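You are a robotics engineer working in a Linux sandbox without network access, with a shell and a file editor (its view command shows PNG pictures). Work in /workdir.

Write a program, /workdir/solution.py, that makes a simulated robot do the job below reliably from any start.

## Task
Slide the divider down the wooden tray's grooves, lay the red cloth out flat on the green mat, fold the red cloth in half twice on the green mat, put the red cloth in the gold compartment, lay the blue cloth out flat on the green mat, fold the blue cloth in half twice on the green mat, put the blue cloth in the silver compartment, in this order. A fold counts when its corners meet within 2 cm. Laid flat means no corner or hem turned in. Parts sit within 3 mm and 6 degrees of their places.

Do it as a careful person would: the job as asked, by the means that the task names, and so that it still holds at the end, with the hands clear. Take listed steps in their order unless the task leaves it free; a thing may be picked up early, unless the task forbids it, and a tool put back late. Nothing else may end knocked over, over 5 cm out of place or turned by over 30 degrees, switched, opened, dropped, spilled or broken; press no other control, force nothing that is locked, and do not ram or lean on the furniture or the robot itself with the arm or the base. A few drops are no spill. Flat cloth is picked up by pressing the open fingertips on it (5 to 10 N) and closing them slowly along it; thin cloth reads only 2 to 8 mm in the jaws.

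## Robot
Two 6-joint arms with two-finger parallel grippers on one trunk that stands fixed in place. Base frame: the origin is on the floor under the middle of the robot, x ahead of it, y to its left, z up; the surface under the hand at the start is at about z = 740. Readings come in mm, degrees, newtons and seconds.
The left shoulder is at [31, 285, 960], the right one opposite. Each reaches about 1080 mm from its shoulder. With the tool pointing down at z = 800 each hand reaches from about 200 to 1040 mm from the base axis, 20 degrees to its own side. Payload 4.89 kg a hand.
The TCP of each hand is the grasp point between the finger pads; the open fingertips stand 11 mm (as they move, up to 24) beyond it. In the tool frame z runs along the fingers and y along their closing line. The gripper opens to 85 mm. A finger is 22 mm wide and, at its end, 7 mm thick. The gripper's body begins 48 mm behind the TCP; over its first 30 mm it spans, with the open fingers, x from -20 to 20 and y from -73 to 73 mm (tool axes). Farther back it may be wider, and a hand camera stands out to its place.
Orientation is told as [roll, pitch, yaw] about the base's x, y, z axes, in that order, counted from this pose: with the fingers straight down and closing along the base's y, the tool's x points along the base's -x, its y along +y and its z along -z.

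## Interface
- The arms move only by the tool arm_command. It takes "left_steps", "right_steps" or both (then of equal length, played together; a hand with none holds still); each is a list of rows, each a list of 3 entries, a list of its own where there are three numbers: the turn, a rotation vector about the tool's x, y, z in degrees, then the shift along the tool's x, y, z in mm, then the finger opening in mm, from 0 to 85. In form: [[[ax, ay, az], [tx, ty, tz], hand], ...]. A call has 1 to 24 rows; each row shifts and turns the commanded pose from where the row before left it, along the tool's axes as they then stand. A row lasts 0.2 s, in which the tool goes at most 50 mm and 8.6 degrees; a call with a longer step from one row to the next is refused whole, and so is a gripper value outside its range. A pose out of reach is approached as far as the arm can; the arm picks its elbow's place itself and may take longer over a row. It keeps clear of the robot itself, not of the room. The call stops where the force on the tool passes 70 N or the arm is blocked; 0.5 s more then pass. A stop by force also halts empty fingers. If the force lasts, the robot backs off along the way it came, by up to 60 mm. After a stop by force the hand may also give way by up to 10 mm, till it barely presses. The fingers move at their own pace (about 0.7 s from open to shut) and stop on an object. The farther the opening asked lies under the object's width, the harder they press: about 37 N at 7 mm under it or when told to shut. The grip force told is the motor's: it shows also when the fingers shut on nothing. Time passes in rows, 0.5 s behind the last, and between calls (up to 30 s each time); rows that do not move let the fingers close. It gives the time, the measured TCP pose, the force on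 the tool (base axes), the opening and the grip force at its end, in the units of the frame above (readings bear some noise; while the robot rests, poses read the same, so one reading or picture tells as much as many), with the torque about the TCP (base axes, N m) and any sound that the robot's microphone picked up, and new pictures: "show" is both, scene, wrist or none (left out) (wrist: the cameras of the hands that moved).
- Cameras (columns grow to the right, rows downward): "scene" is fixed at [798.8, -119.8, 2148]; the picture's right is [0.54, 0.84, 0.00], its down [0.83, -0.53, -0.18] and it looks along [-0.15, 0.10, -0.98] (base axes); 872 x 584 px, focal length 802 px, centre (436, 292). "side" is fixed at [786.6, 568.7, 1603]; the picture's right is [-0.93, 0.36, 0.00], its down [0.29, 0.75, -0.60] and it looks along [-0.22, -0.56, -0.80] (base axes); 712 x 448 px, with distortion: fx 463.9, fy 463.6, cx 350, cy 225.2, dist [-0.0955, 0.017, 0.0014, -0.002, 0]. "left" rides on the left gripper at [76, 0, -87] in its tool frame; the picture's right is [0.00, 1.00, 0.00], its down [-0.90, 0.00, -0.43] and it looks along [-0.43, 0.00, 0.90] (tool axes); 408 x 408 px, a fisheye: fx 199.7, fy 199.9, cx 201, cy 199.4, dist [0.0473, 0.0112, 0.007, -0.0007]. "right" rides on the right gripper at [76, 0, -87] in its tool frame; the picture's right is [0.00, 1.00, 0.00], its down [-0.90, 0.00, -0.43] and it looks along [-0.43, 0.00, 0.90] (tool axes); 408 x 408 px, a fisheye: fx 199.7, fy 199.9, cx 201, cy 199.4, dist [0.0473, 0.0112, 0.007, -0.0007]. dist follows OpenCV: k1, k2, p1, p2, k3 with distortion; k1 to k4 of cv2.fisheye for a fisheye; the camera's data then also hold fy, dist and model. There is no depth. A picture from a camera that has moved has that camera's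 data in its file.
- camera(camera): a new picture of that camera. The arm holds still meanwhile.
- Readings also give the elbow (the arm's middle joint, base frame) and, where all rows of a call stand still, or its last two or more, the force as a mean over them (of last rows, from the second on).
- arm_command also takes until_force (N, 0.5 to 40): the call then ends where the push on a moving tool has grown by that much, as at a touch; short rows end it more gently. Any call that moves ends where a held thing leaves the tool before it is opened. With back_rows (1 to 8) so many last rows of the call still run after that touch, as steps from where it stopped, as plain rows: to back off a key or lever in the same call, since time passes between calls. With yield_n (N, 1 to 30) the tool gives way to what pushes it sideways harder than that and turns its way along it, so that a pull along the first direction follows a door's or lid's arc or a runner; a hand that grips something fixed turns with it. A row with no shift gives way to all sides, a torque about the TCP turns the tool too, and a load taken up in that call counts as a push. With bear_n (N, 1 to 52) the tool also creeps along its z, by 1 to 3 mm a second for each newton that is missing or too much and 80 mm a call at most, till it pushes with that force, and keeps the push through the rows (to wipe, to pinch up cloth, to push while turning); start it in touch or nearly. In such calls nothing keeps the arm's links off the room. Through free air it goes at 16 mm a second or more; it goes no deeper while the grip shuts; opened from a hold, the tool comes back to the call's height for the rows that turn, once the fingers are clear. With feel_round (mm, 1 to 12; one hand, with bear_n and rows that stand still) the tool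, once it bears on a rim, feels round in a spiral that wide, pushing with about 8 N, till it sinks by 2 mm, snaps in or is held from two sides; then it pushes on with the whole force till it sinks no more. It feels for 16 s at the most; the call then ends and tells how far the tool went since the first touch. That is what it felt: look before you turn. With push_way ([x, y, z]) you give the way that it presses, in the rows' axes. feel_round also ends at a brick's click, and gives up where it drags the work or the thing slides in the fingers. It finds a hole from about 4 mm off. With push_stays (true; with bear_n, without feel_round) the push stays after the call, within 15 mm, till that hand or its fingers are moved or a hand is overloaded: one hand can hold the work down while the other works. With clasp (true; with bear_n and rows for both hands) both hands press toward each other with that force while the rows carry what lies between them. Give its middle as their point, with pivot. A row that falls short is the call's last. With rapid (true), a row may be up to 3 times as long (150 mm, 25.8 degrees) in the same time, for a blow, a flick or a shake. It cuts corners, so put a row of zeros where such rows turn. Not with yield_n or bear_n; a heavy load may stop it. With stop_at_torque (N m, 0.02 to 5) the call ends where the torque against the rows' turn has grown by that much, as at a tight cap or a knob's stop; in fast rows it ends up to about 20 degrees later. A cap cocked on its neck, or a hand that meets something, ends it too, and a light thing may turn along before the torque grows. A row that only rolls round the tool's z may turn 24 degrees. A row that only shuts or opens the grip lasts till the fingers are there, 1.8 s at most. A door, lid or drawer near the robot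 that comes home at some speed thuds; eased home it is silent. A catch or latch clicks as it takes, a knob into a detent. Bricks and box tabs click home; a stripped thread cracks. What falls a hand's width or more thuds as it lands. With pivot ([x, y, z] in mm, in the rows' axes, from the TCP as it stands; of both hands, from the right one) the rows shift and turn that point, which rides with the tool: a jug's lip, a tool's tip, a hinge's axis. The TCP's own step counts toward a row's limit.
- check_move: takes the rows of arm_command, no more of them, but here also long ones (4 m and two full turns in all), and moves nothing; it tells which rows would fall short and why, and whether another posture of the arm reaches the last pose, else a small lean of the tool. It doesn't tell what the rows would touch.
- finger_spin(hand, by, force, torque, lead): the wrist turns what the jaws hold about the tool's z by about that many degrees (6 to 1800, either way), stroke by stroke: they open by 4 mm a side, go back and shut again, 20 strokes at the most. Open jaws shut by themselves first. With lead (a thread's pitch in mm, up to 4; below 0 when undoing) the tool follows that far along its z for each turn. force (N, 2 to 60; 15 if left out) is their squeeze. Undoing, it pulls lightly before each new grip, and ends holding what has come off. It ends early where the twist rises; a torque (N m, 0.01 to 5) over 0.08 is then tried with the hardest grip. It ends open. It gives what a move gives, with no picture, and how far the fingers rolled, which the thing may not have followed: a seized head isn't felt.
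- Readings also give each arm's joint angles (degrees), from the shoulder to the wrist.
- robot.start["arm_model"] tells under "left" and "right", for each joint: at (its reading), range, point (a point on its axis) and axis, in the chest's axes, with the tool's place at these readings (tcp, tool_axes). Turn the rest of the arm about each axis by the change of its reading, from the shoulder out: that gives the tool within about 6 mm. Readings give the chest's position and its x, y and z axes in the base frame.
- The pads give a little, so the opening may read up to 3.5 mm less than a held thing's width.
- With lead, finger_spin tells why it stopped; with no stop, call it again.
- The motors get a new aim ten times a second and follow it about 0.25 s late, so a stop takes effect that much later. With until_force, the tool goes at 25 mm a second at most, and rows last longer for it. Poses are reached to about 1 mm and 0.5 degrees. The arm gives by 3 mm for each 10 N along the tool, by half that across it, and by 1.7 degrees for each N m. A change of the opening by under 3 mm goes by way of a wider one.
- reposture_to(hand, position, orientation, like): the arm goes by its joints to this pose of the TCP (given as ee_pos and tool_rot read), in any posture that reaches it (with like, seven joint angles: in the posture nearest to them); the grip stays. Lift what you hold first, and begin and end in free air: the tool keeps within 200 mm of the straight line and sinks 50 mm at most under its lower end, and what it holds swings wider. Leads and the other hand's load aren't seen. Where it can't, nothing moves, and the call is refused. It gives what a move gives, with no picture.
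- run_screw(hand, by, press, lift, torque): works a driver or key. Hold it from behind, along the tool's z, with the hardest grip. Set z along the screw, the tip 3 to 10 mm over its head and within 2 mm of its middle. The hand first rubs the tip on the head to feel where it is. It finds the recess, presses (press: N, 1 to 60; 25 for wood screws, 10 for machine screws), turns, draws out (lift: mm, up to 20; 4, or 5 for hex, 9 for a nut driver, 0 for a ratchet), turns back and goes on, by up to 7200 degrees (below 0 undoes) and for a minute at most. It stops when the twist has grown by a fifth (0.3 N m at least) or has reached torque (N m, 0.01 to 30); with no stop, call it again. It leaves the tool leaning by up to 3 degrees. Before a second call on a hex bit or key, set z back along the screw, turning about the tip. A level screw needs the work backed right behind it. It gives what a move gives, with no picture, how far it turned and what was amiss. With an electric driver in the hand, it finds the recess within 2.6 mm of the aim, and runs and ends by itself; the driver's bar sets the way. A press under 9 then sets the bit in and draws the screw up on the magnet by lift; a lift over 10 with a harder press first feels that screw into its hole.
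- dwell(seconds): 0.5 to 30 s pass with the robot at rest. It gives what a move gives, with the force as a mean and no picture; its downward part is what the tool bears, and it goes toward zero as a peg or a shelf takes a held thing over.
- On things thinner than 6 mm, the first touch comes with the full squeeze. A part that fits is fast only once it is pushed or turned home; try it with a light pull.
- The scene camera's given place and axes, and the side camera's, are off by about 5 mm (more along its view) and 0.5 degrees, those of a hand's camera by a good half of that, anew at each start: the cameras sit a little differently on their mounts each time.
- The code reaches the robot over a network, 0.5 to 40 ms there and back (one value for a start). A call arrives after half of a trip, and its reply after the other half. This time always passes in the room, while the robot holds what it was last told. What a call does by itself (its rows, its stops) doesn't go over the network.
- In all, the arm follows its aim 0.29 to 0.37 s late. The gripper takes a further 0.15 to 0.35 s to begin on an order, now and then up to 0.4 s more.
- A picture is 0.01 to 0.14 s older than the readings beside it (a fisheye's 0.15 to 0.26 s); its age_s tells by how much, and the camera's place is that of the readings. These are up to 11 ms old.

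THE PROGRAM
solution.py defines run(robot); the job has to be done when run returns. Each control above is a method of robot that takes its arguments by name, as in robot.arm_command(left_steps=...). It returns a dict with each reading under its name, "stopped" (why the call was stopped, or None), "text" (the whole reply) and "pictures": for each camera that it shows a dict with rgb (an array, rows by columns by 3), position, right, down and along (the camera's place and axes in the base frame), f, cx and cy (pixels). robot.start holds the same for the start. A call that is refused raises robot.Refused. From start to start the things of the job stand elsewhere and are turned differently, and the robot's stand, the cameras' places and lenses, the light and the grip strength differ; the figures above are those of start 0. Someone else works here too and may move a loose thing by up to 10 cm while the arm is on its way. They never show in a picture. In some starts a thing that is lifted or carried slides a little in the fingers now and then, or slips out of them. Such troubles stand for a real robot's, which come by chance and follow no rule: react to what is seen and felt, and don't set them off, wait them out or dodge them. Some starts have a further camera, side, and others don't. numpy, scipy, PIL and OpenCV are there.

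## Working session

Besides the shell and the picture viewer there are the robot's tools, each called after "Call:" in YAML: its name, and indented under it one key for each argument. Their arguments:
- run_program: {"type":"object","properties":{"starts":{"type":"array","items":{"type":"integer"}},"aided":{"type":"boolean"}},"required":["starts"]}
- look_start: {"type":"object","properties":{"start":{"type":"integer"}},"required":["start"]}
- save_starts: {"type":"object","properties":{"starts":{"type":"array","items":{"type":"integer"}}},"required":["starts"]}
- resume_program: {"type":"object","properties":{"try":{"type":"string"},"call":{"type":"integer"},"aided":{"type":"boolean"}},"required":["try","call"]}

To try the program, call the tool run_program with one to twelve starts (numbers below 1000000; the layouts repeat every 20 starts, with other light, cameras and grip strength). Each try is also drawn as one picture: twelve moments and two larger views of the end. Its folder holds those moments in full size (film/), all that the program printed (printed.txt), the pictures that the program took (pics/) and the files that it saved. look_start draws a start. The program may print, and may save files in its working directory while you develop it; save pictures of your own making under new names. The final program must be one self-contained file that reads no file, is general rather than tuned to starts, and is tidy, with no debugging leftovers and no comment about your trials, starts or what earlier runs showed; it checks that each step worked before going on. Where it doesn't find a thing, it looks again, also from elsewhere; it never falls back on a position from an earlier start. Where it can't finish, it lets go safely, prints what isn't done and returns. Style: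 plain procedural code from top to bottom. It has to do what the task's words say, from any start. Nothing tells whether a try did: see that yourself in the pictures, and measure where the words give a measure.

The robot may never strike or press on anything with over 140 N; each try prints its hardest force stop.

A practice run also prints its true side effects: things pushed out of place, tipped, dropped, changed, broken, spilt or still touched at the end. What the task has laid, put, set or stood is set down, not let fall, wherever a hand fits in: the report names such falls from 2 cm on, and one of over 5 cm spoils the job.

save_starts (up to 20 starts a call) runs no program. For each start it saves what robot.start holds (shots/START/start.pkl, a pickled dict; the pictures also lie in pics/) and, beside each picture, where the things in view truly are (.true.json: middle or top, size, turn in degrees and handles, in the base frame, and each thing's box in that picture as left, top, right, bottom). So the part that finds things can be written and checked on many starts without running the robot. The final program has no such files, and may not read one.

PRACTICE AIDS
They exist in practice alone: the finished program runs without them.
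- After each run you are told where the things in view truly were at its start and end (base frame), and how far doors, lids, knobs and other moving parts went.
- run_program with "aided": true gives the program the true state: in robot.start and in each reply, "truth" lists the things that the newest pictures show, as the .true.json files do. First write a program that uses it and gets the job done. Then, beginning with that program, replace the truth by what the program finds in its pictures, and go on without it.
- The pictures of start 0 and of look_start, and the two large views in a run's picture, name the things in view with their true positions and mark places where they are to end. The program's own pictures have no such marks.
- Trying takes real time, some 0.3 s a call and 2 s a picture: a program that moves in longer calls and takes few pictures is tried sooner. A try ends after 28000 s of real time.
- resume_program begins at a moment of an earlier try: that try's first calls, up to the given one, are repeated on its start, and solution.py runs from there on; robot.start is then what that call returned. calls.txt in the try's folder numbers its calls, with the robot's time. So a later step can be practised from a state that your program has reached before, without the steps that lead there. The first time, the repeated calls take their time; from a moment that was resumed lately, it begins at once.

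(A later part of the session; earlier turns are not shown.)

Call:
run_program:
  starts: [0,1,2,3,4,5,6,7,8,9,10,11]
  aided: true

```text
start 0: the program ran to its end; ended at 805 s after 407 calls; force stops 0; side effects: none; picture: runs/020_start0/film.png
truly, at the start (base frame, mm): dark divider middle [853.0, 51.0, 767.0], turned -119.0 degrees; red cloth middle [553.0, -291.0, 758.0]; green mat top [614.0, 15.0, 741.0], turned -90.0 degrees; gold compartment top [527.0, 330.0, 745.0], turned -90.0 degrees; blue cloth middle [728.0, -291.0, 757.0]; silver compartment top [701.0, 330.0, 745.0], turned -90.0 degrees; wooden cloth tray middle [614.0, 330.0, 760.0], turned -90.0 degrees; scrap tray middle [649.0, -510.0, 751.0], turned -90.0 degrees; knurled filter nut middle [639.0, -660.0, 847.0], turned -90.0 degrees; filter cover middle [639.0, -660.0, 802.0], turned -90.0 degrees; clogged cartridge middle [534.0, -560.0, 763.0], turned -90.0 degrees; purple case middle [589.0, 495.0, 753.0], turned -97.0 degrees; white case middle [679.0, 490.0, 753.0], turned -85.0 degrees; filter leaflet middle [948.0, -660.0, 873.0], turned -90.0 degrees; slotted block middle [853.0, 51.0, 747.0], turned -119.0 degrees
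truly, at the end (base frame, mm): dark divider middle [613.0, 332.0, 768.0], turned -90.0 degrees; red cloth middle [542.0, 0.0, 745.0]; green mat top [614.0, 15.0, 741.0], turned -90.0 degrees; gold compartment top [526.0, 333.0, 745.0], turned -90.0 degrees; blue cloth middle [728.0, -291.0, 757.0]; silver compartment top [700.0, 333.0, 745.0], turned -90.0 degrees; purple case middle [589.0, 495.0, 753.0], turned -97.0 degrees; clogged cartridge middle [534.0, -560.0, 763.0], turned -90.0 degrees; wooden cloth tray middle [613.0, 333.0, 760.0], turned -90.0 degrees; scrap tray middle [649.0, -510.0, 751.0], turned -90.0 degrees; white case middle [679.0, 490.0, 753.0], turned -85.0 degrees; mailer right front ear middle [506.0, 580.0, 741.0], turned to 0.0 degrees (shut 90.0, open 0.0); knurled filter nut middle [639.0, -660.0, 847.0], turned -90.0 degrees; mailer right side middle [582.0, 580.0, 741.0], turned to 0.0 degrees (shut 90.0, open 0.0); filter cover middle [639.0, -660.0, 802.0], turned -90.0 degrees; mailer right back ear middle [657.0, 580.0, 741.0], turned to 0.0 degrees (shut 90.0, open 0.0)
truly, parts that move: mailer right front ear turns from 90 (shut) to 0 (open) degrees: 0 at the start, 0 to 0 on the way, 0 at the end; mailer right side turns from 90 (shut) to 0 (open) degrees: 0 at the start, 0 to 0 on the way, 0 at the end; mailer right back ear turns from 90 (shut) to 0 (open) degrees: 0 at the start, 0 to 0 on the way, 0 at the end; mailer right lid wing turns from 90 (shut) to 0 (open) degrees: 0 at the start, 0 to 0 on the way, 0 at the end; mailer front wall turns from 90 (shut) to 0 (open) degrees: -0 at the start, -0 to -0 on the way, -0 at the end; mailer wall top turns from 90 (shut) to 0 (open) degrees: -0 at the start, -0 to -0 on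 the way, -0 at the end; mailer inner wall turns from 90 (shut) to 0 (open) degrees: -0 at the start, -0 to -0 on the way, -0 at the end
Not done: folding the red cloth and putting it in the gold compartment
Not done: folding the blue cloth and putting it in the silver compartment

start 1: the program ran to its end; ended at 804 s after 403 calls; force stops 0; side effects: none; picture: runs/020_start1/film.png
truly, at the start (base frame, mm): dark divider middle [840.0, 78.0, 767.0], turned -72.0 degrees; red cloth middle [553.0, -291.0, 758.0]; green mat top [614.0, 15.0, 741.0], turned -90.0 degrees; gold compartment top [527.0, 330.0, 745.0], turned -90.0 degrees; blue cloth middle [729.0, -291.0, 757.0]; silver compartment top [701.0, 330.0, 745.0], turned -90.0 degrees; scrap tray middle [649.0, -510.0, 751.0], turned -90.0 degrees; wooden cloth tray middle [614.0, 330.0, 760.0], turned -90.0 degrees; clogged cartridge middle [534.0, -560.0, 763.0], turned -90.0 degrees; knurled filter nut middle [639.0, -660.0, 847.0], turned -90.0 degrees; filter cover middle [639.0, -660.0, 802.0], turned -90.0 degrees; purple case middle [589.0, 495.0, 753.0], turned -97.0 degrees; slotted block middle [840.0, 78.0, 747.0], turned -72.0 degrees
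truly, at the end (base frame, mm): dark divider middle [613.0, 332.0, 768.0], turned -90.0 degrees; red cloth middle [626.0, 19.0, 744.0]; green mat top [614.0, 15.0, 741.0], turned -90.0 degrees; gold compartment top [526.0, 332.0, 745.0], turned -90.0 degrees; blue cloth middle [727.0, -290.0, 757.0]; silver compartment top [700.0, 333.0, 745.0], turned -90.0 degrees; purple case middle [589.0, 495.0, 753.0], turned -97.0 degrees; clogged cartridge middle [534.0, -560.0, 763.0], turned -90.0 degrees; wooden cloth tray middle [613.0, 333.0, 760.0], turned -90.0 degrees; scrap tray middle [649.0, -510.0, 751.0], turned -90.0 degrees; white case middle [679.0, 490.0, 753.0], turned -85.0 degrees; knurled filter nut middle [639.0, -660.0, 847.0], turned -90.0 degrees; mailer right front ear middle [506.0, 580.0, 741.0], turned to 0.0 degrees (shut 90.0, open 0.0); mailer right side middle [582.0, 580.0, 741.0], turned to 0.0 degrees (shut 90.0, open 0.0); filter cover middle [639.0, -660.0, 802.0], turned -90.0 degrees; mailer right back ear middle [657.0, 580.0, 741.0], turned to 0.0 degrees (shut 90.0, open 0.0)
truly, parts that move: mailer right front ear turns from 90 (shut) to 0 (open) degrees: 0 at the start, 0 to 0 on the way, 0 at the end; mailer right side turns from 90 (shut) to 0 (open) degrees: 0 at the start, 0 to 0 on the way, 0 at the end; mailer right back ear turns from 90 (shut) to 0 (open) degrees: 0 at the start, 0 to 0 on the way, 0 at the end; mailer right lid wing turns from 90 (shut) to 0 (open) degrees: 0 at the start, 0 to 0 on the way, 0 at the end; mailer front wall turns from 90 (shut) to 0 (open) degrees: -0 at the start, -0 to -0 on the way, -0 at the end; mailer wall top turns from 90 (shut) to 0 (open) degrees: -0 at the start, -0 to -0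 on the way, -0 at the end; mailer inner wall turns from 90 (shut) to 0 (open) degrees: -0 at the start, -0 to -0 on the way, -0 at the end
Not done: folding the red cloth and putting it in the gold compartment
Not done: folding the blue cloth and putting it in the silver compartment

start 2: the program ran to its end; ended at 815 s after 401 calls; force stops 0; side effects: none; picture: runs/020_start2/film.png
truly, at the start (base frame, mm): dark divider middle [830.0, 71.0, 767.0], turned -85.0 degrees; red cloth middle [553.0, -291.0, 758.0]; green mat top [614.0, 15.0, 741.0], turned -90.0 degrees; gold compartment top [527.0, 330.0, 745.0], turned -90.0 degrees; blue cloth middle [728.0, -291.0, 757.0]; silver compartment top [701.0, 330.0, 745.0], turned -90.0 degrees; wooden cloth tray middle [614.0, 330.0, 760.0], turned -90.0 degrees; scrap tray middle [649.0, -510.0, 751.0], turned -90.0 degrees; clogged cartridge middle [534.0, -560.0, 763.0], turned -90.0 degrees; knurled filter nut middle [639.0, -660.0, 847.0], turned -90.0 degrees; filter cover middle [639.0, -660.0, 802.0], turned -90.0 degrees; purple case middle [589.0, 495.0, 753.0], turned -97.0 degrees
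truly, at the end (base frame, mm): dark divider middle [614.0, 334.0, 768.0], turned -90.0 degrees; red cloth middle [600.0, 12.0, 745.0]; green mat top [614.0, 15.0, 741.0], turned -90.0 degrees; gold compartment top [527.0, 334.0, 745.0], turned -90.0 degrees; blue cloth middle [728.0, -291.0, 757.0]; silver compartment top [701.0, 335.0, 745.0], turned -90.0 degrees; purple case middle [589.0, 495.0, 753.0], turned -97.0 degrees; clogged cartridge middle [534.0, -560.0, 763.0], turned -90.0 degrees; wooden cloth tray middle [614.0, 334.0, 760.0], turned -90.0 degrees; scrap tray middle [649.0, -510.0, 751.0], turned -90.0 degrees; white case middle [679.0, 490.0, 753.0], turned -85.0 degrees; mailer right front ear middle [506.0, 580.0, 741.0], turned to 0.0 degrees (shut 90.0, open 0.0); knurled filter nut middle [639.0, -660.0, 847.0], turned -90.0 degrees; mailer right side middle [582.0, 580.0, 741.0], turned to 0.0 degrees (shut 90.0, open 0.0); filter cover middle [639.0, -660.0, 802.0], turned -90.0 degrees; mailer right back ear middle [657.0, 580.0, 741.0], turned to 0.0 degrees (shut 90.0, open 0.0)
truly, parts that move: mailer right front ear turns from 90 (shut) to 0 (open) degrees: 0 at the start, 0 to 0 on the way, 0 at the end; mailer right side turns from 90 (shut) to 0 (open) degrees: 0 at the start, 0 to 0 on the way, 0 at the end; mailer right back ear turns from 90 (shut) to 0 (open) degrees: 0 at the start, 0 to 0 on the way, 0 at the end; mailer right lid wing turns from 90 (shut) to 0 (open) degrees: 0 at the start, 0 to 0 on the way, 0 at the end; mailer front wall turns from 90 (shut) to 0 (open) degrees: -0 at the start, -0 to -0 on the way, -0 at the end; mailer wall top turns from 90 (shut) to 0 (open) degrees: -0 at the start, -0 to -0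 on the way, -0 at the end; mailer inner wall turns from 90 (shut) to 0 (open) degrees: -0 at the start, -0 to -0 on the way, -0 at the end
Not done: folding the red cloth and putting it in the gold compartment
Not done: folding the blue cloth and putting it in the silver compartment

start 3: the program ran to its end; ended at 660 s after 326 calls; force stops 0; side effects: none; picture: runs/020_start3/film.png
truly, at the start (base frame, mm): dark divider middle [841.0, 115.0, 767.0], turned -69.0 degrees; red cloth middle [553.0, -291.0, 758.0]; green mat top [614.0, 15.0, 741.0], turned -90.0 degrees; gold compartment top [527.0, 330.0, 745.0], turned -90.0 degrees; blue cloth middle [729.0, -291.0, 757.0]; silver compartment top [701.0, 330.0, 745.0], turned -90.0 degrees; wooden cloth tray middle [614.0, 330.0, 760.0], turned -90.0 degrees; scrap tray middle [649.0, -510.0, 751.0], turned -90.0 degrees; slotted block middle [841.0, 115.0, 747.0], turned -69.0 degrees; white case middle [679.0, 490.0, 753.0], turned -85.0 degrees; clogged cartridge middle [534.0, -560.0, 763.0], turned -90.0 degrees; purple case middle [589.0, 495.0, 753.0], turned -97.0 degrees; knurled filter nut middle [639.0, -660.0, 847.0], turned -90.0 degrees; filter cover middle [639.0, -660.0, 802.0], turned -90.0 degrees; mailer right back ear middle [657.0, 580.0, 741.0], turned to 0.0 degrees (shut 90.0, open 0.0); mailer right lid wing middle [730.0, 590.0, 741.0], turned to 0.0 degrees (shut 90.0, open 0.0)
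truly, at the end (base frame, mm): dark divider middle [611.0, 334.0, 768.0], turned -90.0 degrees; red cloth middle [529.0, 326.0, 755.0]; green mat top [614.0, 15.0, 741.0], turned -90.0 degrees; gold compartment top [524.0, 334.0, 745.0], turned -90.0 degrees; blue cloth middle [701.0, 342.0, 749.0]; silver compartment top [698.0, 334.0, 745.0], turned -90.0 degrees; purple case middle [589.0, 495.0, 753.0], turned -97.0 degrees; clogged cartridge middle [534.0, -560.0, 763.0], turned -90.0 degrees; wooden cloth tray middle [611.0, 334.0, 760.0], turned -90.0 degrees; scrap tray middle [649.0, -510.0, 751.0], turned -90.0 degrees; white case middle [679.0, 490.0, 753.0], turned -85.0 degrees; mailer right front ear middle [506.0, 580.0, 741.0], turned to 0.0 degrees (shut 90.0, open 0.0); knurled filter nut middle [639.0, -660.0, 847.0], turned -90.0 degrees; mailer right side middle [582.0, 580.0, 741.0], turned to 0.0 degrees (shut 90.0, open 0.0); filter cover middle [639.0, -660.0, 802.0], turned -90.0 degrees; mailer right back ear middle [657.0, 580.0, 741.0], turned to 0.0 degrees (shut 90.0, open 0.0)
truly, parts that move: mailer right back ear turns from 90 (shut) to 0 (open) degrees: 0 at the start, 0 to 0 on the way, 0 at the end; mailer right lid wing turns from 90 (shut) to 0 (open) degrees: 0 at the start, 0 to 0 on the way, 0 at the end; mailer right front ear turns from 90 (shut) to 0 (open) degrees: 0 at the start, 0 to 0 on the way, 0 at the end; mailer right side turns from 90 (shut) to 0 (open) degrees: 0 at the start, 0 to 0 on the way, 0 at the end; mailer front wall turns from 90 (shut) to 0 (open) degrees: -0 at the start, -0 to -0 on the way, -0 at the end; mailer wall top turns from 90 (shut) to 0 (open) degrees: -0 at the start, -0 to -0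 on the way, -0 at the end; mailer inner wall turns from 90 (shut) to 0 (open) degrees: -0 at the start, -0 to -0 on the way, -0 at the end; mailer back wall turns from 90 (shut) to 0 (open) degrees: -0 at the start, -0 to -0 on the way, -0 at the end

start 4: the program ran to its end; ended at 855 s after 421 calls; force stops 0; side effects: none; picture: runs/020_start4/film.png
truly, at the start (base frame, mm): dark divider middle [835.0, 177.0, 767.0], turned -103.0 degrees; red cloth middle [553.0, -291.0, 758.0]; green mat top [614.0, 15.0, 741.0], turned -90.0 degrees; gold compartment top [527.0, 330.0, 745.0], turned -90.0 degrees; blue cloth middle [728.0, -291.0, 757.0]; silver compartment top [701.0, 330.0, 745.0], turned -90.0 degrees; wooden cloth tray middle [614.0, 330.0, 760.0], turned -90.0 degrees; scrap tray middle [649.0, -510.0, 751.0], turned -90.0 degrees; slotted block middle [835.0, 177.0, 747.0], turned -103.0 degrees; clogged cartridge middle [534.0, -560.0, 763.0], turned -90.0 degrees; knurled filter nut middle [639.0, -660.0, 847.0], turned -90.0 degrees; filter cover middle [639.0, -660.0, 802.0], turned -90.0 degrees; white case middle [679.0, 490.0, 753.0], turned -85.0 degrees; purple case middle [589.0, 495.0, 753.0], turned -97.0 degrees; mailer right back ear middle [657.0, 580.0, 741.0], turned to 0.0 degrees (shut 90.0, open 0.0); mailer right lid wing middle [730.0, 590.0, 741.0], turned to 0.0 degrees (shut 90.0, open 0.0)
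truly, at the end (base frame, mm): dark divider middle [615.0, 331.0, 768.0], turned -90.0 degrees; red cloth middle [647.0, 19.0, 748.0]; green mat top [614.0, 15.0, 741.0], turned -90.0 degrees; gold compartment top [527.0, 332.0, 745.0], turned -90.0 degrees; blue cloth middle [728.0, -291.0, 757.0]; silver compartment top [701.0, 331.0, 745.0], turned -90.0 degrees; purple case middle [589.0, 495.0, 753.0], turned -97.0 degrees; clogged cartridge middle [534.0, -560.0, 763.0], turned -90.0 degrees; wooden cloth tray middle [614.0, 331.0, 760.0], turned -90.0 degrees; scrap tray middle [649.0, -510.0, 751.0], turned -90.0 degrees; white case middle [679.0, 490.0, 753.0], turned -85.0 degrees; mailer right front ear middle [506.0, 580.0, 741.0], turned to 0.0 degrees (shut 90.0, open 0.0); knurled filter nut middle [639.0, -660.0, 847.0], turned -90.0 degrees; mailer right side middle [582.0, 580.0, 741.0], turned to 0.0 degrees (shut 90.0, open 0.0); filter cover middle [639.0, -660.0, 802.0], turned -90.0 degrees; mailer right back ear middle [657.0, 580.0, 741.0], turned to 0.0 degrees (shut 90.0, open 0.0)
truly, parts that move: mailer right back ear turns from 90 (shut) to 0 (open) degrees: 0 at the start, 0 to 0 on the way, 0 at the end; mailer right lid wing turns from 90 (shut) to 0 (open) degrees: 0 at the start, 0 to 0 on the way, 0 at the end; mailer right front ear turns from 90 (shut) to 0 (open) degrees: 0 at the start, 0 to 0 on the way, 0 at the end; mailer right side turns from 90 (shut) to 0 (open) degrees: 0 at the start, 0 to 0 on the way, 0 at the end; mailer front wall turns from 90 (shut) to 0 (open) degrees: -0 at the start, -0 to -0 on the way, -0 at the end; mailer wall top turns from 90 (shut) to 0 (open) degrees: -0 at the start, -0 to -0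 on the way, -0 at the end; mailer inner wall turns from 90 (shut) to 0 (open) degrees: -0 at the start, -0 to -0 on the way, -0 at the end
Not done: folding the red cloth and putting it in the gold compartment
Not done: folding the blue cloth and putting it in the silver compartment

start 5: the program ran to its end; ended at 815 s after 388 calls; force stops 0; side effects: none; picture: runs/020_start5/film.png
truly, at the start (base frame, mm): dark divider middle [850.0, 134.0, 767.0], turned -117.0 degrees; red cloth middle [553.0, -291.0, 758.0]; green mat top [614.0, 15.0, 741.0], turned -90.0 degrees; gold compartment top [527.0, 330.0, 745.0], turned -90.0 degrees; blue cloth middle [728.0, -291.0, 757.0]; silver compartment top [701.0, 330.0, 745.0], turned -90.0 degrees; wooden cloth tray middle [614.0, 330.0, 760.0], turned -90.0 degrees; scrap tray middle [649.0, -510.0, 751.0], turned -90.0 degrees; clogged cartridge middle [534.0, -560.0, 763.0], turned -90.0 degrees; knurled filter nut middle [639.0, -660.0, 847.0], turned -90.0 degrees; filter cover middle [639.0, -660.0, 802.0], turned -90.0 degrees; purple case middle [589.0, 495.0, 753.0], turned -97.0 degrees; white case middle [679.0, 490.0, 753.0], turned -85.0 degrees; slotted block middle [850.0, 134.0, 747.0], turned -117.0 degrees
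truly, at the end (base frame, mm): dark divider middle [612.0, 332.0, 768.0], turned -90.0 degrees; red cloth middle [641.0, 12.0, 744.0]; green mat top [614.0, 15.0, 741.0], turned -90.0 degrees; gold compartment top [525.0, 333.0, 745.0], turned -90.0 degrees; blue cloth middle [728.0, -291.0, 757.0]; silver compartment top [699.0, 333.0, 745.0], turned -90.0 degrees; purple case middle [589.0, 495.0, 753.0], turned -97.0 degrees; clogged cartridge middle [534.0, -560.0, 763.0], turned -90.0 degrees; wooden cloth tray middle [612.0, 333.0, 760.0], turned -90.0 degrees; scrap tray middle [649.0, -510.0, 751.0], turned -90.0 degrees; white case middle [679.0, 490.0, 753.0], turned -85.0 degrees; mailer right front ear middle [506.0, 580.0, 741.0], turned to 0.0 degrees (shut 90.0, open 0.0); knurled filter nut middle [639.0, -660.0, 847.0], turned -90.0 degrees; mailer right side middle [582.0, 580.0, 741.0], turned to 0.0 degrees (shut 90.0, open 0.0); filter cover middle [639.0, -660.0, 802.0], turned -90.0 degrees; mailer right back ear middle [657.0, 580.0, 741.0], turned to 0.0 degrees (shut 90.0, open 0.0)
truly, parts that move: mailer right front ear turns from 90 (shut) to 0 (open) degrees: 0 at the start, 0 to 0 on the way, 0 at the end; mailer right side turns from 90 (shut) to 0 (open) degrees: 0 at the start, 0 to 0 on the way, 0 at the end; mailer right back ear turns from 90 (shut) to 0 (open) degrees: 0 at the start, 0 to 0 on the way, 0 at the end; mailer right lid wing turns from 90 (shut) to 0 (open) degrees: 0 at the start, 0 to 0 on the way, 0 at the end; mailer front wall turns from 90 (shut) to 0 (open) degrees: -0 at the start, -0 to -0 on the way, -0 at the end; mailer wall top turns from 90 (shut) to 0 (open) degrees: -0 at the start, -0 to -0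 on the way, -0 at the end; mailer inner wall turns from 90 (shut) to 0 (open) degrees: -0 at the start, -0 to -0 on the way, -0 at the end
Not done: folding the red cloth and putting it in the gold compartment
Not done: folding the blue cloth and putting it in the silver compartment

start 6: the program ran to its end; ended at 807 s after 376 calls; force stops 0; side effects: none; picture: runs/020_start6/film.png
truly, at the start (base frame, mm): dark divider middle [836.0, -5.0, 767.0], turned -74.0 degrees; red cloth middle [553.0, -291.0, 758.0]; green mat top [614.0, 15.0, 741.0], turned -90.0 degrees; gold compartment top [527.0, 330.0, 745.0], turned -90.0 degrees; blue cloth middle [729.0, -291.0, 757.0]; silver compartment top [701.0, 330.0, 745.0], turned -90.0 degrees; wooden cloth tray middle [614.0, 330.0, 760.0], turned -90.0 degrees; clogged cartridge middle [534.0, -560.0, 763.0], turned -90.0 degrees; scrap tray middle [649.0, -510.0, 751.0], turned -90.0 degrees; purple case middle [589.0, 495.0, 753.0], turned -97.0 degrees; knurled filter nut middle [639.0, -660.0, 847.0], turned -90.0 degrees; slotted block middle [836.0, -5.0, 747.0], turned -74.0 degrees; white case middle [679.0, 490.0, 753.0], turned -85.0 degrees; filter cover middle [639.0, -660.0, 802.0], turned -90.0 degrees
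truly, at the end (base frame, mm): dark divider middle [614.0, 333.0, 768.0], turned -90.0 degrees; red cloth middle [541.0, -2.0, 745.0]; green mat top [614.0, 15.0, 741.0], turned -90.0 degrees; gold compartment top [527.0, 334.0, 745.0], turned -90.0 degrees; blue cloth middle [729.0, -291.0, 757.0]; silver compartment top [701.0, 334.0, 745.0], turned -90.0 degrees; purple case middle [589.0, 495.0, 753.0], turned -97.0 degrees; clogged cartridge middle [534.0, -560.0, 763.0], turned -90.0 degrees; wooden cloth tray middle [614.0, 334.0, 760.0], turned -90.0 degrees; scrap tray middle [649.0, -510.0, 751.0], turned -90.0 degrees; white case middle [679.0, 490.0, 753.0], turned -85.0 degrees; mailer right front ear middle [506.0, 580.0, 741.0], turned to 0.0 degrees (shut 90.0, open 0.0); knurled filter nut middle [639.0, -660.0, 847.0], turned -90.0 degrees; mailer right side middle [582.0, 580.0, 741.0], turned to 0.0 degrees (shut 90.0, open 0.0); filter cover middle [639.0, -660.0, 802.0], turned -90.0 degrees; mailer right back ear middle [657.0, 580.0, 741.0], turned to 0.0 degrees (shut 90.0, open 0.0)
truly, parts that move: mailer right front ear turns from 90 (shut) to 0 (open) degrees: 0 at the start, 0 to 0 on the way, 0 at the end; mailer right side turns from 90 (shut) to 0 (open) degrees: 0 at the start, 0 to 0 on the way, 0 at the end; mailer right back ear turns from 90 (shut) to 0 (open) degrees: 0 at the start, 0 to 0 on the way, 0 at the end; mailer right lid wing turns from 90 (shut) to 0 (open) degrees: 0 at the start, 0 to 0 on the way, 0 at the end; mailer front wall turns from 90 (shut) to 0 (open) degrees: -0 at the start, -0 to -0 on the way, -0 at the end; mailer wall top turns from 90 (shut) to 0 (open) degrees: -0 at the start, -0 to -0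 on the way, -0 at the end; mailer inner wall turns from 90 (shut) to 0 (open) degrees: -0 at the start, -0 to -0 on the way, -0 at the end
Not done: folding the red cloth and putting it in the gold compartment
Not done: folding the blue cloth and putting it in the silver compartment

start 7: the program ran to its end; ended at 904 s after 440 calls; force stops 0; side effects: none; picture: runs/020_start7/film.png
truly, at the start (base frame, mm): dark divider middle [860.0, 138.0, 767.0], turned -70.0 degrees; red cloth middle [553.0, -291.0, 758.0]; green mat top [614.0, 15.0, 741.0], turned -90.0 degrees; gold compartment top [527.0, 330.0, 745.0], turned -90.0 degrees; blue cloth middle [728.0, -291.0, 757.0]; silver compartment top [701.0, 330.0, 745.0], turned -90.0 degrees; mailer right front ear middle [506.0, 580.0, 741.0], turned to 0.0 degrees (shut 90.0, open 0.0); mailer inner wall middle [464.0, 695.0, 741.0], turned to -0.0 degrees (shut 90.0, open 0.0); mailer wall top middle [485.0, 695.0, 741.0], turned to -0.0 degrees (shut 90.0, open 0.0); mailer front wall middle [507.0, 695.0, 741.0], turned to -0.0 degrees (shut 90.0, open 0.0); mailer right side middle [582.0, 580.0, 741.0], turned to 0.0 degrees (shut 90.0, open 0.0); purple case middle [589.0, 495.0, 753.0], turned -97.0 degrees; mailer middle [582.0, 695.0, 741.0], turned -90.0 degrees; scrap tray middle [649.0, -510.0, 751.0], turned -90.0 degrees; mailer left front ear middle [506.0, 810.0, 741.0], turned to 0.0 degrees (shut 90.0, open 0.0); mailer right back ear middle [657.0, 580.0, 741.0], turned to 0.0 degrees (shut 90.0, open 0.0)
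truly, at the end (base frame, mm): dark divider middle [613.0, 331.0, 768.0], turned -90.0 degrees; red cloth middle [689.0, 69.0, 756.0]; green mat top [614.0, 15.0, 741.0], turned -90.0 degrees; gold compartment top [527.0, 331.0, 745.0], turned -90.0 degrees; blue cloth middle [728.0, -291.0, 757.0]; silver compartment top [701.0, 332.0, 745.0], turned -90.0 degrees; purple case middle [589.0, 495.0, 753.0], turned -97.0 degrees; clogged cartridge middle [534.0, -560.0, 763.0], turned -90.0 degrees; wooden cloth tray middle [614.0, 331.0, 760.0], turned -90.0 degrees; scrap tray middle [649.0, -510.0, 751.0], turned -90.0 degrees; white case middle [679.0, 490.0, 753.0], turned -85.0 degrees; mailer right front ear middle [506.0, 580.0, 741.0], turned to 0.0 degrees (shut 90.0, open 0.0); knurled filter nut middle [639.0, -660.0, 847.0], turned -90.0 degrees; mailer right side middle [582.0, 580.0, 741.0], turned to 0.0 degrees (shut 90.0, open 0.0); filter cover middle [639.0, -660.0, 802.0], turned -90.0 degrees; mailer right back ear middle [657.0, 580.0, 741.0], turned to 0.0 degrees (shut 90.0, open 0.0)
truly, parts that move: mailer right front ear turns from 90 (shut) to 0 (open) degrees: 0 at the start, 0 to 0 on the way, 0 at the end; mailer inner wall turns from 90 (shut) to 0 (open) degrees: -0 at the start, -0 to -0 on the way, -0 at the end; mailer wall top turns from 90 (shut) to 0 (open) degrees: -0 at the start, -0 to -0 on the way, -0 at the end; mailer front wall turns from 90 (shut) to 0 (open) degrees: -0 at the start, -0 to -0 on the way, -0 at the end; mailer right side turns from 90 (shut) to 0 (open) degrees: 0 at the start, 0 to 0 on the way, 0 at the end; mailer left front ear turns from 90 (shut) to 0 (open) degrees: 0 at the start, 0 to 0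 on the way, 0 at the end; mailer right back ear turns from 90 (shut) to 0 (open) degrees: 0 at the start, 0 to 0 on the way, 0 at the end; mailer right lid wing turns from 90 (shut) to 0 (open) degrees: 0 at the start, 0 to 0 on the way, 0 at the end
Not done: folding the red cloth and putting it in the gold compartment
Not done: folding the blue cloth and putting it in the silver compartment

start 8: the program ran to its end; ended at 821 s after 426 calls; force stops 0; side effects: none; picture: runs/020_start8/film.png
truly, at the start (base frame, mm): dark divider middle [862.0, 191.0, 767.0], turned -64.0 degrees; red cloth middle [553.0, -291.0, 758.0]; green mat top [614.0, 15.0, 741.0], turned -90.0 degrees; gold compartment top [527.0, 330.0, 745.0], turned -90.0 degrees; blue cloth middle [728.0, -291.0, 757.0]; silver compartment top [701.0, 330.0, 745.0], turned -90.0 degrees; wooden cloth tray middle [614.0, 330.0, 760.0], turned -90.0 degrees; purple case middle [589.0, 495.0, 753.0], turned -97.0 degrees; scrap tray middle [649.0, -510.0, 751.0], turned -90.0 degrees; white case middle [679.0, 490.0, 753.0], turned -85.0 degrees; clogged cartridge middle [534.0, -560.0, 763.0], turned -90.0 degrees
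truly, at the end (base frame, mm): dark divider middle [605.0, 333.0, 768.0], turned -90.0 degrees; red cloth middle [526.0, 336.0, 749.0]; green mat top [614.0, 15.0, 741.0], turned -90.0 degrees; gold compartment top [518.0, 333.0, 745.0], turned -90.0 degrees; blue cloth middle [686.0, 336.0, 751.0]; silver compartment top [692.0, 334.0, 745.0], turned -90.0 degrees; purple case middle [589.0, 495.0, 753.0], turned -97.0 degrees; wooden cloth tray middle [605.0, 333.0, 760.0], turned -90.0 degrees; clogged cartridge middle [534.0, -560.0, 763.0], turned -90.0 degrees; white case middle [679.0, 490.0, 753.0], turned -85.0 degrees; mailer right front ear middle [506.0, 580.0, 741.0], turned to 0.0 degrees (shut 90.0, open 0.0); scrap tray middle [649.0, -510.0, 751.0], turned -90.0 degrees; mailer right side middle [582.0, 580.0, 741.0], turned to 0.0 degrees (shut 90.0, open 0.0); knurled filter nut middle [639.0, -660.0, 847.0], turned -90.0 degrees; filter cover middle [639.0, -660.0, 802.0], turned -90.0 degrees; mailer right back ear middle [657.0, 580.0, 741.0], turned to 0.0 degrees (shut 90.0, open 0.0)
truly, parts that move: mailer right front ear turns from 90 (shut) to 0 (open) degrees: 0 at the start, 0 to 0 on the way, 0 at the end; mailer right side turns from 90 (shut) to 0 (open) degrees: 0 at the start, 0 to 0 on the way, 0 at the end; mailer right back ear turns from 90 (shut) to 0 (open) degrees: 0 at the start, 0 to 0 on the way, 0 at the end; mailer right lid wing turns from 90 (shut) to 0 (open) degrees: 0 at the start, 0 to 0 on the way, 0 at the end; mailer front wall turns from 90 (shut) to 0 (open) degrees: -0 at the start, -0 to -0 on the way, -0 at the end; mailer wall top turns from 90 (shut) to 0 (open) degrees: -0 at the start, -0 to -0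 on the way, -0 at the end; mailer inner wall turns from 90 (shut) to 0 (open) degrees: -0 at the start, -0 to -0 on the way, -0 at the end; mailer back wall turns from 90 (shut) to 0 (open) degrees: -0 at the start, -0 to -0 on the way, -0 at the end

start 9: the program ran to its end; ended at 632 s after 307 calls; force stops 0; side effects: none; picture: runs/020_start9/film.png
truly, at the start (base frame, mm): dark divider middle [843.0, 95.0, 767.0], turned -98.0 degrees; red cloth middle [553.0, -291.0, 758.0]; green mat top [614.0, 15.0, 741.0], turned -90.0 degrees; gold compartment top [527.0, 330.0, 745.0], turned -90.0 degrees; blue cloth middle [728.0, -291.0, 757.0]; silver compartment top [701.0, 330.0, 745.0], turned -90.0 degrees; scrap tray middle [649.0, -510.0, 751.0], turned -90.0 degrees; knurled filter nut middle [639.0, -660.0, 847.0], turned -90.0 degrees; clogged cartridge middle [534.0, -560.0, 763.0], turned -90.0 degrees; filter cover middle [639.0, -660.0, 802.0], turned -90.0 degrees; wooden cloth tray middle [614.0, 330.0, 760.0], turned -90.0 degrees; slotted block middle [843.0, 95.0, 747.0], turned -98.0 degrees; filter leaflet middle [948.0, -660.0, 873.0], turned -90.0 degrees
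truly, at the end (base frame, mm): dark divider middle [610.0, 333.0, 768.0], turned -90.0 degrees; red cloth middle [531.0, 338.0, 752.0]; green mat top [614.0, 15.0, 741.0], turned -90.0 degrees; gold compartment top [523.0, 334.0, 745.0], turned -90.0 degrees; blue cloth middle [703.0, 321.0, 755.0]; silver compartment top [697.0, 334.0, 745.0], turned -90.0 degrees; purple case middle [589.0, 495.0, 753.0], turned -97.0 degrees; clogged cartridge middle [534.0, -560.0, 763.0], turned -90.0 degrees; wooden cloth tray middle [610.0, 334.0, 760.0], turned -90.0 degrees; scrap tray middle [649.0, -510.0, 751.0], turned -90.0 degrees; white case middle [679.0, 490.0, 753.0], turned -85.0 degrees; mailer right front ear middle [506.0, 580.0, 741.0], turned to 0.0 degrees (shut 90.0, open 0.0); knurled filter nut middle [639.0, -660.0, 847.0], turned -90.0 degrees; mailer right side middle [582.0, 580.0, 741.0], turned to 0.0 degrees (shut 90.0, open 0.0); filter cover middle [639.0, -660.0, 802.0], turned -90.0 degrees; mailer right back ear middle [657.0, 580.0, 741.0], turned to 0.0 degrees (shut 90.0, open 0.0)
truly, parts that move: mailer right front ear turns from 90 (shut) to 0 (open) degrees: 0 at the start, 0 to 0 on the way, 0 at the end; mailer right side turns from 90 (shut) to 0 (open) degrees: 0 at the start, 0 to 0 on the way, 0 at the end; mailer right back ear turns from 90 (shut) to 0 (open) degrees: 0 at the start, 0 to 0 on the way, 0 at the end; mailer right lid wing turns from 90 (shut) to 0 (open) degrees: 0 at the start, 0 to 0 on the way, 0 at the end; mailer front wall turns from 90 (shut) to 0 (open) degrees: -0 at the start, -0 to -0 on the way, -0 at the end; mailer wall top turns from 90 (shut) to 0 (open) degrees: -0 at the start, -0 to -0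 on the way, -0 at the end; mailer inner wall turns from 90 (shut) to 0 (open) degrees: -0 at the start, -0 to -0 on the way, -0 at the end; mailer back wall turns from 90 (shut) to 0 (open) degrees: -0 at the start, -0 to -0 on the way, -0 at the end

start 10: the program ran to its end; ended at 844 s after 422 calls; force stops 0; side effects: none; picture: runs/020_start10/film.png
truly, at the start (base frame, mm): dark divider middle [855.0, 76.0, 767.0], turned -104.0 degrees; red cloth middle [553.0, -291.0, 758.0]; green mat top [614.0, 15.0, 741.0], turned -90.0 degrees; gold compartment top [527.0, 330.0, 745.0], turned -90.0 degrees; blue cloth middle [729.0, -291.0, 757.0]; silver compartment top [701.0, 330.0, 745.0], turned -90.0 degrees; clogged cartridge middle [534.0, -560.0, 763.0], turned -90.0 degrees; scrap tray middle [649.0, -510.0, 751.0], turned -90.0 degrees; wooden cloth tray middle [614.0, 330.0, 760.0], turned -90.0 degrees; knurled filter nut middle [639.0, -660.0, 847.0], turned -90.0 degrees; filter cover middle [639.0, -660.0, 802.0], turned -90.0 degrees; purple case middle [589.0, 495.0, 753.0], turned -97.0 degrees; white case middle [679.0, 490.0, 753.0], turned -85.0 degrees
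truly, at the end (base frame, mm): dark divider middle [613.0, 332.0, 768.0], turned -90.0 degrees; red cloth middle [528.0, 336.0, 750.0]; green mat top [614.0, 15.0, 741.0], turned -90.0 degrees; gold compartment top [526.0, 332.0, 745.0], turned -90.0 degrees; blue cloth middle [652.0, 72.0, 752.0]; silver compartment top [700.0, 332.0, 745.0], turned -90.0 degrees; purple case middle [589.0, 495.0, 753.0], turned -97.0 degrees; clogged cartridge middle [534.0, -560.0, 763.0], turned -90.0 degrees; wooden cloth tray middle [613.0, 332.0, 760.0], turned -90.0 degrees; scrap tray middle [649.0, -510.0, 751.0], turned -90.0 degrees; white case middle [679.0, 490.0, 753.0], turned -85.0 degrees; mailer right front ear middle [506.0, 580.0, 741.0], turned to 0.0 degrees (shut 90.0, open 0.0); knurled filter nut middle [639.0, -660.0, 847.0], turned -90.0 degrees; mailer right side middle [582.0, 580.0, 741.0], turned to 0.0 degrees (shut 90.0, open 0.0); filter cover middle [639.0, -660.0, 802.0], turned -90.0 degrees; mailer right back ear middle [657.0, 580.0, 741.0], turned to 0.0 degrees (shut 90.0, open 0.0)
truly, parts that move: mailer right front ear turns from 90 (shut) to 0 (open) degrees: 0 at the start, 0 to 0 on the way, 0 at the end; mailer right side turns from 90 (shut) to 0 (open) degrees: 0 at the start, 0 to 0 on the way, 0 at the end; mailer right back ear turns from 90 (shut) to 0 (open) degrees: 0 at the start, 0 to 0 on the way, 0 at the end; mailer right lid wing turns from 90 (shut) to 0 (open) degrees: 0 at the start, 0 to 0 on the way, 0 at the end; mailer front wall turns from 90 (shut) to 0 (open) degrees: -0 at the start, -0 to -0 on the way, -0 at the end; mailer wall top turns from 90 (shut) to 0 (open) degrees: -0 at the start, -0 to -0 on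 the way, -0 at the end; mailer inner wall turns from 90 (shut) to 0 (open) degrees: -0 at the start, -0 to -0 on the way, -0 at the end; mailer back wall turns from 90 (shut) to 0 (open) degrees: -0 at the start, -0 to -0 on the way, -0 at the end
Not done: folding the blue cloth and putting it in the silver compartment

start 11: the program ran to its end; ended at 810 s after 381 calls; force stops 0; side effects: none; picture: runs/020_start11/film.png
truly, at the start (base frame, mm): dark divider middle [827.0, 27.0, 767.0], turned -85.0 degrees; red cloth middle [553.0, -291.0, 758.0]; green mat top [614.0, 15.0, 741.0], turned -90.0 degrees; gold compartment top [527.0, 330.0, 745.0], turned -90.0 degrees; blue cloth middle [728.0, -291.0, 757.0]; silver compartment top [701.0, 330.0, 745.0], turned -90.0 degrees; scrap tray middle [649.0, -510.0, 751.0], turned -90.0 degrees; wooden cloth tray middle [614.0, 330.0, 760.0], turned -90.0 degrees; clogged cartridge middle [534.0, -560.0, 763.0], turned -90.0 degrees; knurled filter nut middle [639.0, -660.0, 847.0], turned -90.0 degrees
truly, at the end (base frame, mm): dark divider middle [614.0, 333.0, 768.0], turned -90.0 degrees; red cloth middle [610.0, 10.0, 745.0]; green mat top [614.0, 15.0, 741.0], turned -90.0 degrees; gold compartment top [526.0, 334.0, 745.0], turned -90.0 degrees; blue cloth middle [728.0, -291.0, 757.0]; silver compartment top [700.0, 334.0, 745.0], turned -90.0 degrees; purple case middle [589.0, 495.0, 753.0], turned -97.0 degrees; clogged cartridge middle [534.0, -560.0, 763.0], turned -90.0 degrees; wooden cloth tray middle [613.0, 334.0, 760.0], turned -90.0 degrees; scrap tray middle [649.0, -510.0, 751.0], turned -90.0 degrees; white case middle [679.0, 490.0, 753.0],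 turned -85.0 degrees; mailer right front ear middle [506.0, 580.0, 741.0], turned to 0.0 degrees (shut 90.0, open 0.0); knurled filter nut middle [639.0, -660.0, 847.0], turned -90.0 degrees; mailer right side middle [582.0, 580.0, 741.0], turned to 0.0 degrees (shut 90.0, open 0.0); filter cover middle [639.0, -660.0, 802.0], turned -90.0 degrees; mailer right back ear middle [657.0, 580.0, 741.0], turned to 0.0 degrees (shut 90.0, open 0.0)
truly, parts that move: mailer right front ear turns from 90 (shut) to 0 (open) degrees: 0 at the start, 0 to 0 on the way, 0 at the end; mailer right side turns from 90 (shut) to 0 (open) degrees: 0 at the start, 0 to 0 on the way, 0 at the end; mailer right back ear turns from 90 (shut) to 0 (open) degrees: 0 at the start, 0 to 0 on the way, 0 at the end; mailer right lid wing turns from 90 (shut) to 0 (open) degrees: 0 at the start, 0 to 0 on the way, 0 at the end; mailer front wall turns from 90 (shut) to 0 (open) degrees: -0 at the start, -0 to -0 on the way, -0 at the end; mailer wall top turns from 90 (shut) to 0 (open) degrees: -0 at the start, -0 to -0 on the way, -0 at the end; mailer inner wall turns from 90 (shut) to 0 (open) degrees: -0 at the start, -0 to -0 on the way, -0 at the end
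Not done: folding the red cloth and putting it in the gold compartment
Not done: folding the blue cloth and putting it in the silver compartment
```

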